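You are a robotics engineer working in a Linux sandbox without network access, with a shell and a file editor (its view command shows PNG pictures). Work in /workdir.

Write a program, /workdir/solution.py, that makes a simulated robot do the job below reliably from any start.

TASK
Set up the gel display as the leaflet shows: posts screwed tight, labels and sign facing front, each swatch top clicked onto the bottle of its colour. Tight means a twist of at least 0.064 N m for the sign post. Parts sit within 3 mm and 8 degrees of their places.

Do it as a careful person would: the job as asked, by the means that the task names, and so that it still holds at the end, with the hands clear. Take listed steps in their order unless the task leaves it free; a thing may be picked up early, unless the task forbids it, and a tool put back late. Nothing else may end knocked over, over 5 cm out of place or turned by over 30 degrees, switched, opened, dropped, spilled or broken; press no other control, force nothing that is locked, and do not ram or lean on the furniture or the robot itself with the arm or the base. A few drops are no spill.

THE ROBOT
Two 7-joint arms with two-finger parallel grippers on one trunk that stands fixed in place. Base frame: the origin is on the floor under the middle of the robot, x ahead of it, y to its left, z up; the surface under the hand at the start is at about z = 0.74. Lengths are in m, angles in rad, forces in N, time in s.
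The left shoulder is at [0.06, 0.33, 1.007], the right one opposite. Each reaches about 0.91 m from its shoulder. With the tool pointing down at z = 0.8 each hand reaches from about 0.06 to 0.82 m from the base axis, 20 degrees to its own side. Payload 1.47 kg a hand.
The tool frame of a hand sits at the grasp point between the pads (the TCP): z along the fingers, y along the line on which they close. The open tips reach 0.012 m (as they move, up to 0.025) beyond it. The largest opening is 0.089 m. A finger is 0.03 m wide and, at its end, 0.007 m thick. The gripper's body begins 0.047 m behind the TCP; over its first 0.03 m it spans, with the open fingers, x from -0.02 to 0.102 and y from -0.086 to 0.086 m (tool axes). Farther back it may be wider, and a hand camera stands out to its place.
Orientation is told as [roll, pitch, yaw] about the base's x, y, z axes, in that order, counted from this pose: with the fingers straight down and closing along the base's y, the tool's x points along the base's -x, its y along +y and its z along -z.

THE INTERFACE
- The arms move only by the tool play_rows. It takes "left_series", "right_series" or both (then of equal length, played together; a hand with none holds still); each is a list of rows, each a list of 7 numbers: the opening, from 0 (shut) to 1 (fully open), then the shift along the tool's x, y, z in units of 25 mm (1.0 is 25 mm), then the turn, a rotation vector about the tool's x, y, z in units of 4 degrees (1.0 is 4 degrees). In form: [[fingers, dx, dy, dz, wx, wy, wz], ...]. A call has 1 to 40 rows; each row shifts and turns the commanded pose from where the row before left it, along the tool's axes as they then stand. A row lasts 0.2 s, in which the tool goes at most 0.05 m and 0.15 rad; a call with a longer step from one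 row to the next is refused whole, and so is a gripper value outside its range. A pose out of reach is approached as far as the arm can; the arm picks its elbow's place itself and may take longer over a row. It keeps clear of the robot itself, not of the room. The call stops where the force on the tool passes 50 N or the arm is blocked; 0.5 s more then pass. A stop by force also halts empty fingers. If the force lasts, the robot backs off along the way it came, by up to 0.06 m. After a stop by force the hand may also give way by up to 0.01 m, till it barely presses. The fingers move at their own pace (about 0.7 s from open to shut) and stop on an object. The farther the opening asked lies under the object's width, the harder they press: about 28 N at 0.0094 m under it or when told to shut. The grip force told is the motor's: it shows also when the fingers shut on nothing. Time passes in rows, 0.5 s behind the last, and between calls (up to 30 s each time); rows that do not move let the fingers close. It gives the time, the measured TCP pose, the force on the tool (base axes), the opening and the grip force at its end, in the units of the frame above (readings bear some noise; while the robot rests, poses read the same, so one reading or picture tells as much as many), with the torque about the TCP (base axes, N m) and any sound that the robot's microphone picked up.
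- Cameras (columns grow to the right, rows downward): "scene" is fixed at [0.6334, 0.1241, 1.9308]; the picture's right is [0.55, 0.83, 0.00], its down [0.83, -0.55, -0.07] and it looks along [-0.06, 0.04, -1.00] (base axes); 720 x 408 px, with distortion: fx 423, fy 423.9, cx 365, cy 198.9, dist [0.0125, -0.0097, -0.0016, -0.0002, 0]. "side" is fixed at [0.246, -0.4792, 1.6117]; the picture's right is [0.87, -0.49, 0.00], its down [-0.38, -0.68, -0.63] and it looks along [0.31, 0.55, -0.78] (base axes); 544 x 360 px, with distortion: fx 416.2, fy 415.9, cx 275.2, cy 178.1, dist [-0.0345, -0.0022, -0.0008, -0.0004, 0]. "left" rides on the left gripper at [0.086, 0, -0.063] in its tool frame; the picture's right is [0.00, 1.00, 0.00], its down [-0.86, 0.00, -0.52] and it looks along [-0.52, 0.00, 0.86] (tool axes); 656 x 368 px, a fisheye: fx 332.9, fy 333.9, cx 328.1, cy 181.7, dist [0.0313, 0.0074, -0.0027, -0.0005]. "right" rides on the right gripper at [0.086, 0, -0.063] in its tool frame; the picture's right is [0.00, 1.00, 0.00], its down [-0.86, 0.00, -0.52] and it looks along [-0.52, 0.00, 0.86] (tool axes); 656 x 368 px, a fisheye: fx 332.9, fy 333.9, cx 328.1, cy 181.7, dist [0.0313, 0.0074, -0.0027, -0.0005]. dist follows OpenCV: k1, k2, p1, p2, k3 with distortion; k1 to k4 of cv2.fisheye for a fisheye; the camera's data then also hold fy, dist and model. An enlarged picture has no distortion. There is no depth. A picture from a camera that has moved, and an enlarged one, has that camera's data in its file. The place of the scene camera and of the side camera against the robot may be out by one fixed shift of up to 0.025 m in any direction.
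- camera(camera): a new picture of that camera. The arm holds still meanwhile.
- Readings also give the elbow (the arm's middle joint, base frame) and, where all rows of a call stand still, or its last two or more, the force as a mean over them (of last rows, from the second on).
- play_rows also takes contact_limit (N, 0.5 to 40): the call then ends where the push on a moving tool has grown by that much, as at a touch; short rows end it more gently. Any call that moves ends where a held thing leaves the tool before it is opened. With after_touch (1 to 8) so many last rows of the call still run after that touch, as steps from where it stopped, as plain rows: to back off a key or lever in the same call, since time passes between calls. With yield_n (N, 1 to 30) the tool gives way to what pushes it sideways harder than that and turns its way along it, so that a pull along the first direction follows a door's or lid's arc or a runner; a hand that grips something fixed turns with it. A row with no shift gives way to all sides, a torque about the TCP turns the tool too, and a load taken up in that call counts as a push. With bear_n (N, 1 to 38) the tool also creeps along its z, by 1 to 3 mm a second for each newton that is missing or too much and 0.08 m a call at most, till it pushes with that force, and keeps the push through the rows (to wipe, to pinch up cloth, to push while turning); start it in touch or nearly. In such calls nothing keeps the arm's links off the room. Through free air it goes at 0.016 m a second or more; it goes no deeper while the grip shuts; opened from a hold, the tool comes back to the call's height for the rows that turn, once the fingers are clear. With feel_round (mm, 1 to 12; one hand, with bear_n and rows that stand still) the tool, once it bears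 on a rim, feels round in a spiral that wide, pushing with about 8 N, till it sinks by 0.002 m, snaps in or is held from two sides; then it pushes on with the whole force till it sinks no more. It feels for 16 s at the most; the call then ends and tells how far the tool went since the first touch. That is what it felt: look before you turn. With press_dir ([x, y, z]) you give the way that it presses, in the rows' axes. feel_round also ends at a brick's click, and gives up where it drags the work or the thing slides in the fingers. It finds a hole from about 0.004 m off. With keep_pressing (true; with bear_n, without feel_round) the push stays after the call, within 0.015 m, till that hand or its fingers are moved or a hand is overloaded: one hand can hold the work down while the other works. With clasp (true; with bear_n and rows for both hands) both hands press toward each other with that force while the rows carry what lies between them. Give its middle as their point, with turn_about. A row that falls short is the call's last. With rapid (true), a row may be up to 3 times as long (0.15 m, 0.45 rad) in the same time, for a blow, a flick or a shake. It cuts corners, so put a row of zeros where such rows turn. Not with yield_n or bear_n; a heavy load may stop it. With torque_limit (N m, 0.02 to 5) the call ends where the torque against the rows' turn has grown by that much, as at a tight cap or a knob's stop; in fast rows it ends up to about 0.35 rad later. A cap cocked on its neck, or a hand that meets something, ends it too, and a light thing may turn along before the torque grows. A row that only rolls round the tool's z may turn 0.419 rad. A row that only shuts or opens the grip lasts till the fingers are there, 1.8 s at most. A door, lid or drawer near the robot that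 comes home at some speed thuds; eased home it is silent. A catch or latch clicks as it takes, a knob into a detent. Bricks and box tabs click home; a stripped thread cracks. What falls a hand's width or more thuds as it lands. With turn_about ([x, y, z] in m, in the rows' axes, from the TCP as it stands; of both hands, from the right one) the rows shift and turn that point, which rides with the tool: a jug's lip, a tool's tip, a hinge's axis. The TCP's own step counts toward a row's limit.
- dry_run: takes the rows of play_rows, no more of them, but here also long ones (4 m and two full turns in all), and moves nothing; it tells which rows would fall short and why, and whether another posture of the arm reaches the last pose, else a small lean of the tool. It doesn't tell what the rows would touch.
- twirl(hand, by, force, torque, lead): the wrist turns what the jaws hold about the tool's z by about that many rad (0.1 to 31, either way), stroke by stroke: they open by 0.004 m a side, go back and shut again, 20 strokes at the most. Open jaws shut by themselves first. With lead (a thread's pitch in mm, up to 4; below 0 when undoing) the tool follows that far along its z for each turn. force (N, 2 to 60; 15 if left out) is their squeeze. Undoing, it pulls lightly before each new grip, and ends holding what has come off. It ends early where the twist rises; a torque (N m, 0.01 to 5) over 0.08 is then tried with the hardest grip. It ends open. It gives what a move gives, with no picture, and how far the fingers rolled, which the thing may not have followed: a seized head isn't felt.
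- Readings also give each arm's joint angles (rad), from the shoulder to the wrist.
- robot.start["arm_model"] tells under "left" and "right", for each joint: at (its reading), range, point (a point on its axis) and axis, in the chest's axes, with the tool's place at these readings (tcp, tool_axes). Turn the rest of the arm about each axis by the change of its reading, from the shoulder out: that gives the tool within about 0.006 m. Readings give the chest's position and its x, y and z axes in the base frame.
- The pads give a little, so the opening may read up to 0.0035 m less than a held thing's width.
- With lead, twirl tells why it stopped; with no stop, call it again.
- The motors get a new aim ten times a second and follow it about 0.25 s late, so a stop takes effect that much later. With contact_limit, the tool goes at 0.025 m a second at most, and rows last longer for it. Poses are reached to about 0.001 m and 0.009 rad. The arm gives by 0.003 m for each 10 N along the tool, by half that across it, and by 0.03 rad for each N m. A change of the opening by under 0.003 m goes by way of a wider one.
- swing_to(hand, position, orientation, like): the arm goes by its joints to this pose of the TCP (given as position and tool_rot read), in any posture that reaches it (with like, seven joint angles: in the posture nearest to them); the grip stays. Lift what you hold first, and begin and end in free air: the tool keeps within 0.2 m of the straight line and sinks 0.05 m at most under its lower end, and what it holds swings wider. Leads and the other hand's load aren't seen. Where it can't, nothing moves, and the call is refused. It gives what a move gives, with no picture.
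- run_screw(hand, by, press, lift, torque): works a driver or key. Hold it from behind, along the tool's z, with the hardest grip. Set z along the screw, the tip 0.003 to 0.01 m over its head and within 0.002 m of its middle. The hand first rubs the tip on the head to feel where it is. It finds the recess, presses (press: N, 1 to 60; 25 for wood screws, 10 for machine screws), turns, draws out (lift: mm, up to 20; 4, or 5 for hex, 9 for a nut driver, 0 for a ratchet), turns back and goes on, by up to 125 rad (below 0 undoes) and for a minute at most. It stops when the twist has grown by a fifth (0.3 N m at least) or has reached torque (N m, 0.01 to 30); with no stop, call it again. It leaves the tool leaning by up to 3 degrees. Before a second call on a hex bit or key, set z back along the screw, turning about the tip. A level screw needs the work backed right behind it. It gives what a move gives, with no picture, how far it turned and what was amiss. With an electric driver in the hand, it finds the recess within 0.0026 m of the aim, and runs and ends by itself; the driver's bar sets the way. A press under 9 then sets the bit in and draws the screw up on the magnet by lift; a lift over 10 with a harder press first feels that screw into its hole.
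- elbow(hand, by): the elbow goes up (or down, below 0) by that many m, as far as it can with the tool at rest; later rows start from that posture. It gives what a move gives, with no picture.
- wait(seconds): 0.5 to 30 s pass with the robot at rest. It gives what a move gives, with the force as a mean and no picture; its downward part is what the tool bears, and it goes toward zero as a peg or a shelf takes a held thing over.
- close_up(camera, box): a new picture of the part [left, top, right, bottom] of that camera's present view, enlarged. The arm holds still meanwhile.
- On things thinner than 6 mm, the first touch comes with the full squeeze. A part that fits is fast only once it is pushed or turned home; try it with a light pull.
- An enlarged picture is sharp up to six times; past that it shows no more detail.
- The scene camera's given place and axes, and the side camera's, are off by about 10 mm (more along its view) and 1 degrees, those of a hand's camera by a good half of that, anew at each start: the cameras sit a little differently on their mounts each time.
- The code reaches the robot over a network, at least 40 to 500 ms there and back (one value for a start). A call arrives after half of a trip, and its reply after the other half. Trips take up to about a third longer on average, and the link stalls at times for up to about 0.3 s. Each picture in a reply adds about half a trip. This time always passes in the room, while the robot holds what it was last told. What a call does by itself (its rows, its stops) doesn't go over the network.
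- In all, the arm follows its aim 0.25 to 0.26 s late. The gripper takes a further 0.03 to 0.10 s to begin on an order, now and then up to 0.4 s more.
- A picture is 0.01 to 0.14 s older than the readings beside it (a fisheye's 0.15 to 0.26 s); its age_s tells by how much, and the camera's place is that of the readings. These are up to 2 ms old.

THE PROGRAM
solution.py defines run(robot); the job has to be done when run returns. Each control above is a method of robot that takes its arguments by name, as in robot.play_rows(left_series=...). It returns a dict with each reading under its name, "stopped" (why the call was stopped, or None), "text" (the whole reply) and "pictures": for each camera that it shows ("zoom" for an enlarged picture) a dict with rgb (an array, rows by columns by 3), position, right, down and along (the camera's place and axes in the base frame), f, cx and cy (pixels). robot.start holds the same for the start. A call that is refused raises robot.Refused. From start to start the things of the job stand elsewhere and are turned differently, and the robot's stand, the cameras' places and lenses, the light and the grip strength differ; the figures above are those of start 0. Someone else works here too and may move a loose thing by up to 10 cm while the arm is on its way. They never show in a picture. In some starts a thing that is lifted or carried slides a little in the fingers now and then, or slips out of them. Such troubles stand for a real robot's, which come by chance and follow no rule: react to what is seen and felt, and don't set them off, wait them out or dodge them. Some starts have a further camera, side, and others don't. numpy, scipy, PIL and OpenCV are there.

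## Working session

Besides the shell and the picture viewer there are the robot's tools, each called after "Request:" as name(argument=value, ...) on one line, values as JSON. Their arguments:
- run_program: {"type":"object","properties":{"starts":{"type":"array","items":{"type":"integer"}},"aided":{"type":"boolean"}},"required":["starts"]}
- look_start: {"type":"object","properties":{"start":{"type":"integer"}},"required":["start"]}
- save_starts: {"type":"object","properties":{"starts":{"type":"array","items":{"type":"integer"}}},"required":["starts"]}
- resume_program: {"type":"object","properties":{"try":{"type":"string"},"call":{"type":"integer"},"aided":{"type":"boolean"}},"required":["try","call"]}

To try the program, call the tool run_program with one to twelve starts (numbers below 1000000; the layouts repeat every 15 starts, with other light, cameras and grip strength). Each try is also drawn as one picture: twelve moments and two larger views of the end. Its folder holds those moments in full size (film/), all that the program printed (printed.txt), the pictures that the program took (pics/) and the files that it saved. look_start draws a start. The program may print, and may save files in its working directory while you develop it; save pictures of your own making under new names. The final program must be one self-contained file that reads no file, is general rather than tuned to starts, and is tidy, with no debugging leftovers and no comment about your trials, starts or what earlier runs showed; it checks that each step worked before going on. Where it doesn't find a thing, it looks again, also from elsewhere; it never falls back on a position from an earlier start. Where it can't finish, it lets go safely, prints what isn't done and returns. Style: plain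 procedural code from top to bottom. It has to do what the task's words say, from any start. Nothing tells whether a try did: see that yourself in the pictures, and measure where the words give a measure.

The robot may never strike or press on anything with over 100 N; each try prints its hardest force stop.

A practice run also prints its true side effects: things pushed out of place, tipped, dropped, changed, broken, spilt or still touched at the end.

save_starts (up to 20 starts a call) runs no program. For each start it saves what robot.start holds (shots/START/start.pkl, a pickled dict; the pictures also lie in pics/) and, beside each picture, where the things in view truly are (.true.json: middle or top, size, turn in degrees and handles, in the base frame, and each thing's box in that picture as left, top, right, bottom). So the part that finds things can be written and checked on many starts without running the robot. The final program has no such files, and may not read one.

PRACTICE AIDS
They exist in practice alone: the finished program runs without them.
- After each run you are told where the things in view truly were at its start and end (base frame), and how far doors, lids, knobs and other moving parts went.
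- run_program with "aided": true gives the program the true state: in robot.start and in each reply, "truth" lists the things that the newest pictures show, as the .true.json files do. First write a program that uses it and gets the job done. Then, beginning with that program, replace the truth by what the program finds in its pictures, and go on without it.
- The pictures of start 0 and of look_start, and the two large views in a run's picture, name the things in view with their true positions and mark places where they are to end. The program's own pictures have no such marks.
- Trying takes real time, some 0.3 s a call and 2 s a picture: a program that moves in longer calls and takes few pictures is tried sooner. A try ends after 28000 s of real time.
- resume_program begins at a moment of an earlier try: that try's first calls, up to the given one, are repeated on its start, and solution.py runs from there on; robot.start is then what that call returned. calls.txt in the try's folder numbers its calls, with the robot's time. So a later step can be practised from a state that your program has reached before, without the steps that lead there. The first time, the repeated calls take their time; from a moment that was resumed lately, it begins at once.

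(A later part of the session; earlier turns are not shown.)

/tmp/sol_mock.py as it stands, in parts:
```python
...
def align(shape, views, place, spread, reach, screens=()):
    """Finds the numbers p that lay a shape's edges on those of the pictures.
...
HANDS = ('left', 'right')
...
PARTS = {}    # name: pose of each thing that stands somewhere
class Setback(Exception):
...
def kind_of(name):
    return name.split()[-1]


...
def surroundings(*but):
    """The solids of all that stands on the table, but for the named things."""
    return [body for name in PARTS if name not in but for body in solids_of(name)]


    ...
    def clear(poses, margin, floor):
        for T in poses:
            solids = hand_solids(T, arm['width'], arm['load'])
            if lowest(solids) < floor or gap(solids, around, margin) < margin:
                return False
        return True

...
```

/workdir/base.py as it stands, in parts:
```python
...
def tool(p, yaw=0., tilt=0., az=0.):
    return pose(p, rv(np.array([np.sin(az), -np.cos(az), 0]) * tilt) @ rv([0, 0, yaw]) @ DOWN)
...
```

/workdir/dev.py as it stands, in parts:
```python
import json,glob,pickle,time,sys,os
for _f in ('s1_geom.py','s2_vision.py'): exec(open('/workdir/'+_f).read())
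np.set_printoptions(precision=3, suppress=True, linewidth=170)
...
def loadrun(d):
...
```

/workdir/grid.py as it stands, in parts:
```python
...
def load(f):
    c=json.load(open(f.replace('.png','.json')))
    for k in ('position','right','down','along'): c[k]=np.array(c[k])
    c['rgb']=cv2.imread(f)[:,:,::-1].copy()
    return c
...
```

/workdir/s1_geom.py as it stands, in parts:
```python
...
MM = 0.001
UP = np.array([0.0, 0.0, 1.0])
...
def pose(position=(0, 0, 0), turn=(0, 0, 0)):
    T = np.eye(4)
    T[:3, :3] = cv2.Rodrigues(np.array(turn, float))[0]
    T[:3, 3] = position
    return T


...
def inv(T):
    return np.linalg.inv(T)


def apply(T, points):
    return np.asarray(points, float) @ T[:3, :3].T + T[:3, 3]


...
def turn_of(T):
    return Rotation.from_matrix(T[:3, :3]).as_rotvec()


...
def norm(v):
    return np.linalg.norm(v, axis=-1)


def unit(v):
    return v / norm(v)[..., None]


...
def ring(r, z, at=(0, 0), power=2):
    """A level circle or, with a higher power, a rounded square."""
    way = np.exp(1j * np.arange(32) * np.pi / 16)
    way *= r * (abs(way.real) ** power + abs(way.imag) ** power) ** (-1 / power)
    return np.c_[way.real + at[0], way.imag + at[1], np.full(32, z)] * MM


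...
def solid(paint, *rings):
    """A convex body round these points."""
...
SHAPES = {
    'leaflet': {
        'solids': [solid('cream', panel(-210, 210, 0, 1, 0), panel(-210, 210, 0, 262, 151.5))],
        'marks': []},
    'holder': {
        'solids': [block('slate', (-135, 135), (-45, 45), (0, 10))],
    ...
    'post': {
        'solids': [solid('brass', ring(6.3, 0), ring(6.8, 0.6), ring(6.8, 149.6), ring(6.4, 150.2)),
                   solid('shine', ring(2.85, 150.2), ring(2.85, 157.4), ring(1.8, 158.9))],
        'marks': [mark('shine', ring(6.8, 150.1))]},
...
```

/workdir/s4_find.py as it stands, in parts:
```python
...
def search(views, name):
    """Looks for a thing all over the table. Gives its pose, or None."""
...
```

View /workdir/pics/m.png

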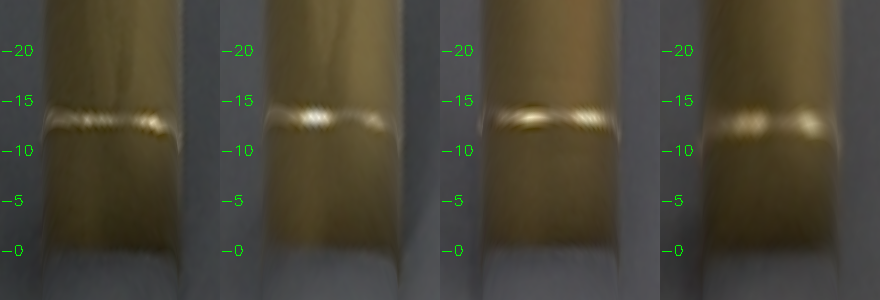

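```bash
cd /workdir; python3 - <<'EOF'
s=open('s1_geom.py').read()
s=s.replace("""[solid('brass', ring(6.3, 0), ring(6.8, 0.6), ring(6.8, 149.6), ring(6.4, 150.2)),
""","""[solid('brass', ring(6.8, 13.5), ring(6.8, 149.6), ring(6.4, 150.2)),
                   solid('shine', ring(6.4, 0), ring(6.9, 0.6), ring(6.9, 12.6)),
""")
open('s1_geom.py','w').write(s)
EOF
cat > t24.py <<'EOF'
from dev import *
KIND=sys.argv[1]
for r in sys.argv[2:]:
    V=loadrun('runs/'+r);out=[]
    for k,v in enumerate(V):
        if 'measure_load' not in v['chain']: continue
        hand=v['camera'];load=v['arms'][hand]['load']
        if not load or kind_of(load['name'])!=KIND or 'measure_load' in V[k-1]['chain']: continue
        PARTS.clear();PARTS.update(v['parts']);tool=v['tool']
        pads, down, fixed = pose((0, 0, 0.015)), unit(-UP @ tool[:3, :3] * (1, 0, 1)), 1e-6
        def held(p):
            shift = p[0] * down + (0, p[1], 0) + p[2] * np.cross((0, 1, 0), down)
            return pads @ pose(shift, (p[3], p[4], 0)) @ inv(pads) @ load['pose'] @ pose(turn=(0, 0, p[5]))
        res=''
        for al in (fixed,1*MM):
            p,s=align(SHAPES[KIND],[v],lambda p,_:inv(v['pose'])@tool@held(p),(3*MM,.3*MM,al,.004,.03,fixed),6*MM,surroundings())
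            d=(held(p)-load['pose'])[:3,3]*1000
            res+=f" | s{s:.2f} slide {p[0]*1000:4.1f} x {p[2]*1000:4.1f} pitch {p[4]*1000:4.0f} foot {d.round(1)}"
        t=[t for n,t in v['truth'].items() if KIND in n and (KIND=='post' or n.split()[0]==load['name'].split()[0])]
        if t:
            C=tool@load['pose'];t=min(t,key=lambda t:norm(np.array(t['centre'])-C[:3,3]));h={'post':.0795,'bottle':.036,'top':.018,'riser':.021}[KIND]
            res+=f" | true mid {((np.array(t['centre'])-apply(C,(0,0,h)))@tool[:3,:3]*1000).round(1)} tilt {t['tilt']}"
        print(r[4:],k+1,res)
EOF
OMP_NUM_THREADS=1 python3 t24.py post 018_start1 019_start1 019_start0 019_start13 019_start8;OMP_NUM_THREADS=1 python3 t24.py top 019_start0; OMP_NUM_THREADS=1 python3 t24.py bottle 019_start0
```

```text
start1 42  | s0.90 slide  1.0 x  0.0 pitch    7 foot [ 0.5 -0.3  1.3] | s0.96 slide -1.2 x  2.0 pitch   -4 foot [ 1.8 -0.4 -0.7] | true mid [ 2.1 -0.1  1. ] tilt 0
start1 42  | s0.91 slide  0.4 x  0.0 pitch  -26 foot [-3.  -0.1 -0.9] | s0.96 slide -1.0 x  2.0 pitch   -5 foot [ 1.7 -0.2 -0.5] | true mid [2.  0.1 1.7] tilt 0
start1 55  | s0.89 slide -0.6 x  0.0 pitch  -39 foot [-3.7  0.  -3.1] | s0.90 slide -2.0 x  2.0 pitch  -10 foot [ 1.7 -0.2 -1.4] | true mid [ 1.5 -0.7  0.9] tilt 0
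start0 46  | s0.90 slide  0.1 x  0.0 pitch    0 foot [ 0.  -0.3  0.1] | s0.89 slide  0.0 x  0.0 pitch    0 foot [ 0.1 -0.3  0.1] | true mid [-0.7 -0.  -0. ] tilt 0
start0 53  | s0.90 slide -0.7 x  0.0 pitch   -6 foot [-0.6  0.1 -0.8] | s0.90 slide -1.1 x  0.5 pitch   -8 foot [-0.2  0.1 -1.2] | true mid [-1.7 -0.5 -0.5] tilt 0
start13 18  | s0.90 slide -0.1 x  0.0 pitch    5 foot [ 0.6  0.5 -0. ] | s0.88 slide -1.1 x  1.1 pitch   -1 foot [ 1.2  0.5 -0.9] | true mid [-1.3  0.4  0.6] tilt 1
start13 25  | s0.89 slide -0.7 x  0.0 pitch   -5 foot [-0.5  0.2 -0.8] | s0.91 slide -1.9 x  1.4 pitch  -12 foot [ 0.2  0.3 -1.9] | true mid [-1.9 -0.2  0.6] tilt 0
start8 37  | s0.93 slide  0.5 x  0.0 pitch    6 foot [ 0.6 -0.2  0.6] | s0.93 slide -0.7 x  1.4 pitch   -2 foot [ 1.2 -0.2 -0.5] | true mid [-1.2 -0.4  0.4] tilt 0
start8 44  | s0.94 slide  0.0 x  0.0 pitch   -6 foot [-0.8 -0.1 -0.1] | s0.95 slide -1.5 x  1.7 pitch  -16 foot [ 0.  -0.1 -1.5] | true mid [-1.2 -0.1  0.6] tilt 1
start0 20  | s0.89 slide -0.3 x -0.0 pitch  -13 foot [-0.2 -0.3 -0.3] | s0.89 slide -0.0 x -0.3 pitch  -13 foot [-0.5 -0.3 -0.1]
start0 90  | s0.91 slide -0.5 x -0.0 pitch  -44 foot [-0.5  0.7 -0.5] | s0.93 slide  1.2 x -1.8 pitch  -11 foot [-1.9  0.9  1.2] | true mid [-1.6  0.8  0.3] tilt 0
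start0 96  | s0.98 slide  0.1 x -0.0 pitch  -28 foot [-0.4  0.6  0.1] | s0.98 slide  0.2 x -0.1 pitch  -26 foot [-0.5  0.7  0.2] | true mid [-1.   0.8  0.5] tilt 0
start0 102  | s0.93 slide -0.2 x -0.0 pitch  -25 foot [-0.3  0.5 -0.2] | s0.92 slide  0.3 x -0.5 pitch  -21 foot [-0.8  0.6  0.3] | true mid [ 0.5 -0.4 -0.1] tilt 0
start0 108  | s0.93 slide -1.0 x -0.0 pitch  -28 foot [-0.4 -0.1 -0.9] | s0.94 slide  0.3 x -1.2 pitch    0 foot [-1.2 -0.2  0.3]
start0 135  | s0.94 slide -0.1 x -0.0 pitch  -22 foot [-0.3  0.6 -0. ] | s0.97 slide  0.2 x -0.3 pitch  -19 foot [-0.5  0.6  0.2]
start0 141  | s0.94 slide  0.3 x -0.0 pitch    4 foot [0.  0.6 0.3] | s0.94 slide  0.8 x -0.5 pitch   11 foot [-0.4  0.6  0.8]
start0 147  | s0.94 slide  0.6 x -0.0 pitch  -14 foot [-0.2  0.7  0.6] | s0.96 slide  0.9 x -0.4 pitch  -14 foot [-0.5  0.7  0.9]
start0 153  | s0.97 slide -0.6 x -0.0 pitch  -38 foot [-0.4  0.6 -0.5] | s0.97 slide -0.1 x -0.5 pitch  -32 foot [-0.9  0.7 -0. ]
start0 23  | s0.91 slide -0.4 x -0.0 pitch    5 foot [ 0.3 -0.7 -0.4] | s0.91 slide -0.0 x -0.6 pitch   14 foot [ 0.2 -0.7 -0. ] | true mid [-0.9 -0.2  0. ] tilt 1
start0 68  | s1.00 slide -1.0 x -0.0 pitch   15 foot [ 1.  -0.7 -0.8] | s1.00 slide  0.2 x -1.3 pitch   30 foot [ 0.4 -0.6  0.3] | true mid [0.3 0.5 0.1] tilt 0
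start0 73  | s1.00 slide -1.2 x -0.0 pitch   12 foot [ 0.7  0.4 -1.2] | s1.00 slide -0.7 x -0.8 pitch   24 foot [ 0.5  0.4 -0.7] | true mid [-0.   0.  -0.5] tilt 0
start0 78  | s0.96 slide -1.2 x -0.0 pitch    9 foot [ 0.5 -0.3 -1.3] | s0.97 slide -0.8 x -0.6 pitch   18 foot [ 0.4 -0.4 -0.8] | true mid [ 0.4  0.2 -0.5] tilt 0
start0 84  | s0.99 slide -1.0 x -0.0 pitch   24 foot [ 1.3 -0.1 -1. ] | s0.99 slide -0.5 x -0.8 pitch   35 foot [ 1.1 -0.  -0.5] | true mid [-0.6 -0.1 -0.3] tilt 0
start0 114  | s0.92 slide  0.1 x  0.0 pitch   28 foot [1.5 0.1 0.1] | s0.92 slide -0.1 x  0.3 pitch   24 foot [ 1.6  0.1 -0.1] | true mid [ 0.2 -0.3  0.1] tilt 0
start0 119  | s0.83 slide -0.8 x -0.0 pitch   10 foot [ 0.6 -0.2 -0.8] | s0.83 slide -0.6 x -0.3 pitch   15 foot [ 0.5 -0.2 -0.6] | true mid [-0.3  0.5 -0.5] tilt 0
start0 124  | s0.95 slide -1.3 x -0.0 pitch    6 foot [ 0.3  0.2 -1.3] | s0.94 slide -0.7 x -0.9 pitch   19 foot [ 0.2  0.2 -0.7] | true mid [-0.3  0.6 -0.8] tilt 0
start0 129  | s0.95 slide -0.7 x -0.0 pitch   28 foot [ 1.5  0.1 -0.7] | s0.95 slide -0.6 x -0.1 pitch   29 foot [ 1.5  0.1 -0.6] | true mid [ 0.4 -0.4 -0.4] tilt 0
```

```bash
cd /workdir; python3 - <<'EOF'
from dev import *
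for r in ('019_start0','019_start1','019_start13','019_start8'):
    V=loadrun('runs/'+r)
    for h in HANDS:
        D=np.array([np.r_[(inv(v['tool'])@v['arms'][h]['pose'])[:3,3],turn_of(inv(v['tool'])@v['arms'][h]['pose'])] for v in V if v['camera']==h])*1000
        print(r,h,len(D),'mean',D.mean(0).round(1),'sd',D.std(0).round(1))
V=loadrun('runs/019_start0')
for k,v in enumerate(V):
    if v['camera'] in HANDS and 60<k<100:
        h=v['camera'];t=[t for n,t in v['truth'].items()]
        print(k+1,h[0],v['chain'][1:3],((inv(v['tool'])@v['arms'][h]['pose'])[:3,3]*1000).round(1)) if 'close_on' in v['chain'] else 0
EOF
python3 -c "
import json,glob
f=sorted(glob.glob('/workdir/runs/019_start0/pics/*zoom.json'))[70];print(open(f).read()[:600])"
```

```text
019_start0 left 81 mean [-0.   0.1 -0.1  0.1  2.2  1.1] sd [0.4 0.3 0.2 1.9 1.5 0.7]
019_start0 right 67 mean [-0.3 -0.3  0.4 -0.8  1.6  1.1] sd [0.6 0.6 0.3 1.4 1.9 0.7]
019_start1 left 13 mean [-0.1 -0.1 -0.   0.4  1.4  0.5] sd [0.4 0.3 0.2 1.1 1.5 0.6]
019_start1 right 32 mean [ 0.3 -0.1  0.7  0.3  2.5  0.5] sd [0.4 0.4 0.2 1.2 0.9 0.5]
019_start13 left 57 mean [ 0.   0.1 -0.2  0.6  1.4  0.4] sd [0.3 0.3 0.2 1.1 1.  0.5]
019_start13 right 54 mean [-0.6 -0.2  0.4 -0.3  2.1  0.5] sd [0.6 0.6 0.2 0.9 1.  0.5]
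019_start8 left 27 mean [ 0.1  0.1 -0.1 -0.   1.7  1.1] sd [0.4 0.4 0.2 0.9 0.7 0.6]
019_start8 right 25 mean [-0.6 -0.1  0.4 -0.6  1.3  1. ] sd [0.6 0.7 0.2 0.8 0.9 0.6]
62 l ['look', 'close_on'] [-0.8 -0.  -0. ]
67 l ['look', 'close_on'] [-0.2  0.3 -0.1]
72 l ['look', 'close_on'] [-0.5  0.2 -0.2]
77 l ['look', 'close_on'] [-0.6 -0.2 -0.1]
83 l ['look', 'close_on'] [-0.8 -0.4 -0.1]
89 r ['look', 'close_on'] [-1.  -0.3  0.7]
95 r ['look', 'close_on'] [-0.3 -1.   0.2]
{"position": [0.4206, 0.354, 0.9044], "right": [-0.79, 0.6131, 0.0005], "down": [0.5257, 0.6771, 0.5149], "along": [0.3154, 0.407, -0.8572], "f": 606.3, "cx": 675.6, "cy": 228.4, "age_s": 0.213}
```

```bash
cd /workdir; cat > shares.py <<'EOF'
import re,sys,glob,collections,numpy as np
D=collections.defaultdict(list)
for pat in sys.argv[1:]:
  for f in glob.glob(f'/workdir/runs/{pat}*/debug.txt'):
    cur=''
    for l in open(f):
        m=re.search(r'(INSTALL|ASIDE) (.*)',l)
        if m: cur=m[2].split()[-1]
        m=re.search(r'refine (\w+) (\w+) pic\d+ share ([\d.]+)',l)
        if m: D[m[1],m[2]].append(float(m[3]))
        m=re.search(r'align measure_load pic\d+ share ([\d.]+)',l)
        if m: D['load',cur].append(float(m[1]))
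for k in sorted(D): print(*k,len(D[k]),sorted(D[k])[:6],np.median(D[k]).round(2))
EOF
python3 shares.py 019
```

```text
close_on bottle 17 [0.89, 0.9, 0.91, 0.92, 0.94, 0.96] 0.98
close_on plinth 5 [0.88, 0.9, 1.0, 1.0, 1.0] 1.0
close_on post 14 [0.74, 0.84, 0.9, 0.91, 0.92, 0.94] 0.94
close_on riser 6 [0.73, 0.97, 0.99, 1.0, 1.0, 1.0] 1.0
close_on sign 1 [1.0] 1.0
close_on top 17 [0.87, 0.89, 0.91, 0.92, 0.92, 0.93] 0.94
confirm bottle 16 [0.86, 0.89, 0.92, 0.94, 0.95, 0.96] 0.97
confirm post 8 [0.21, 0.22, 0.9, 0.91, 0.94, 0.94] 0.92
confirm riser 2 [0.94, 0.96] 0.95
confirm sign 1 [0.84] 0.84
confirm top 13 [0.86, 0.87, 0.88, 0.89, 0.89, 0.91] 0.91
inspect bottle 39 [0.71, 0.72, 0.75, 0.75, 0.82, 0.86] 0.98
inspect post 32 [0.97, 0.97, 0.97, 0.97, 0.98, 0.98] 0.99
inspect riser 12 [0.68, 0.68, 0.99, 0.99, 0.99, 0.99] 1.0
inspect sign 2 [1.0, 1.0] 1.0
inspect top 52 [0.5, 0.5, 0.6, 0.61, 0.63, 0.64] 0.74
load bottle 33 [0.52, 0.75, 0.88, 0.9, 0.92, 0.92] 0.97
load post 24 [0.72, 0.72, 0.84, 0.86, 0.87, 0.89] 0.92
load riser 14 [0.44, 0.46, 0.46, 0.5, 0.5, 0.53] 0.55
load sign 2 [0.97, 0.99] 0.98
load top 31 [0.0, 0.83, 0.85, 0.85, 0.86, 0.86] 0.91
seat bottle 14 [0.96, 0.96, 0.96, 0.97, 0.97, 0.97] 0.98
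seat plinth 26 [0.82, 0.94, 0.96, 0.97, 0.97, 0.97] 0.99
seat riser 8 [0.88, 0.94, 0.97, 0.97, 0.97, 0.98] 0.97
survey plinth 8 [0.09, 0.99, 1.0, 1.0, 1.0, 1.0] 1.0
tighten plinth 6 [0.9, 0.98, 0.99, 0.99, 0.99, 1.0] 0.99
```

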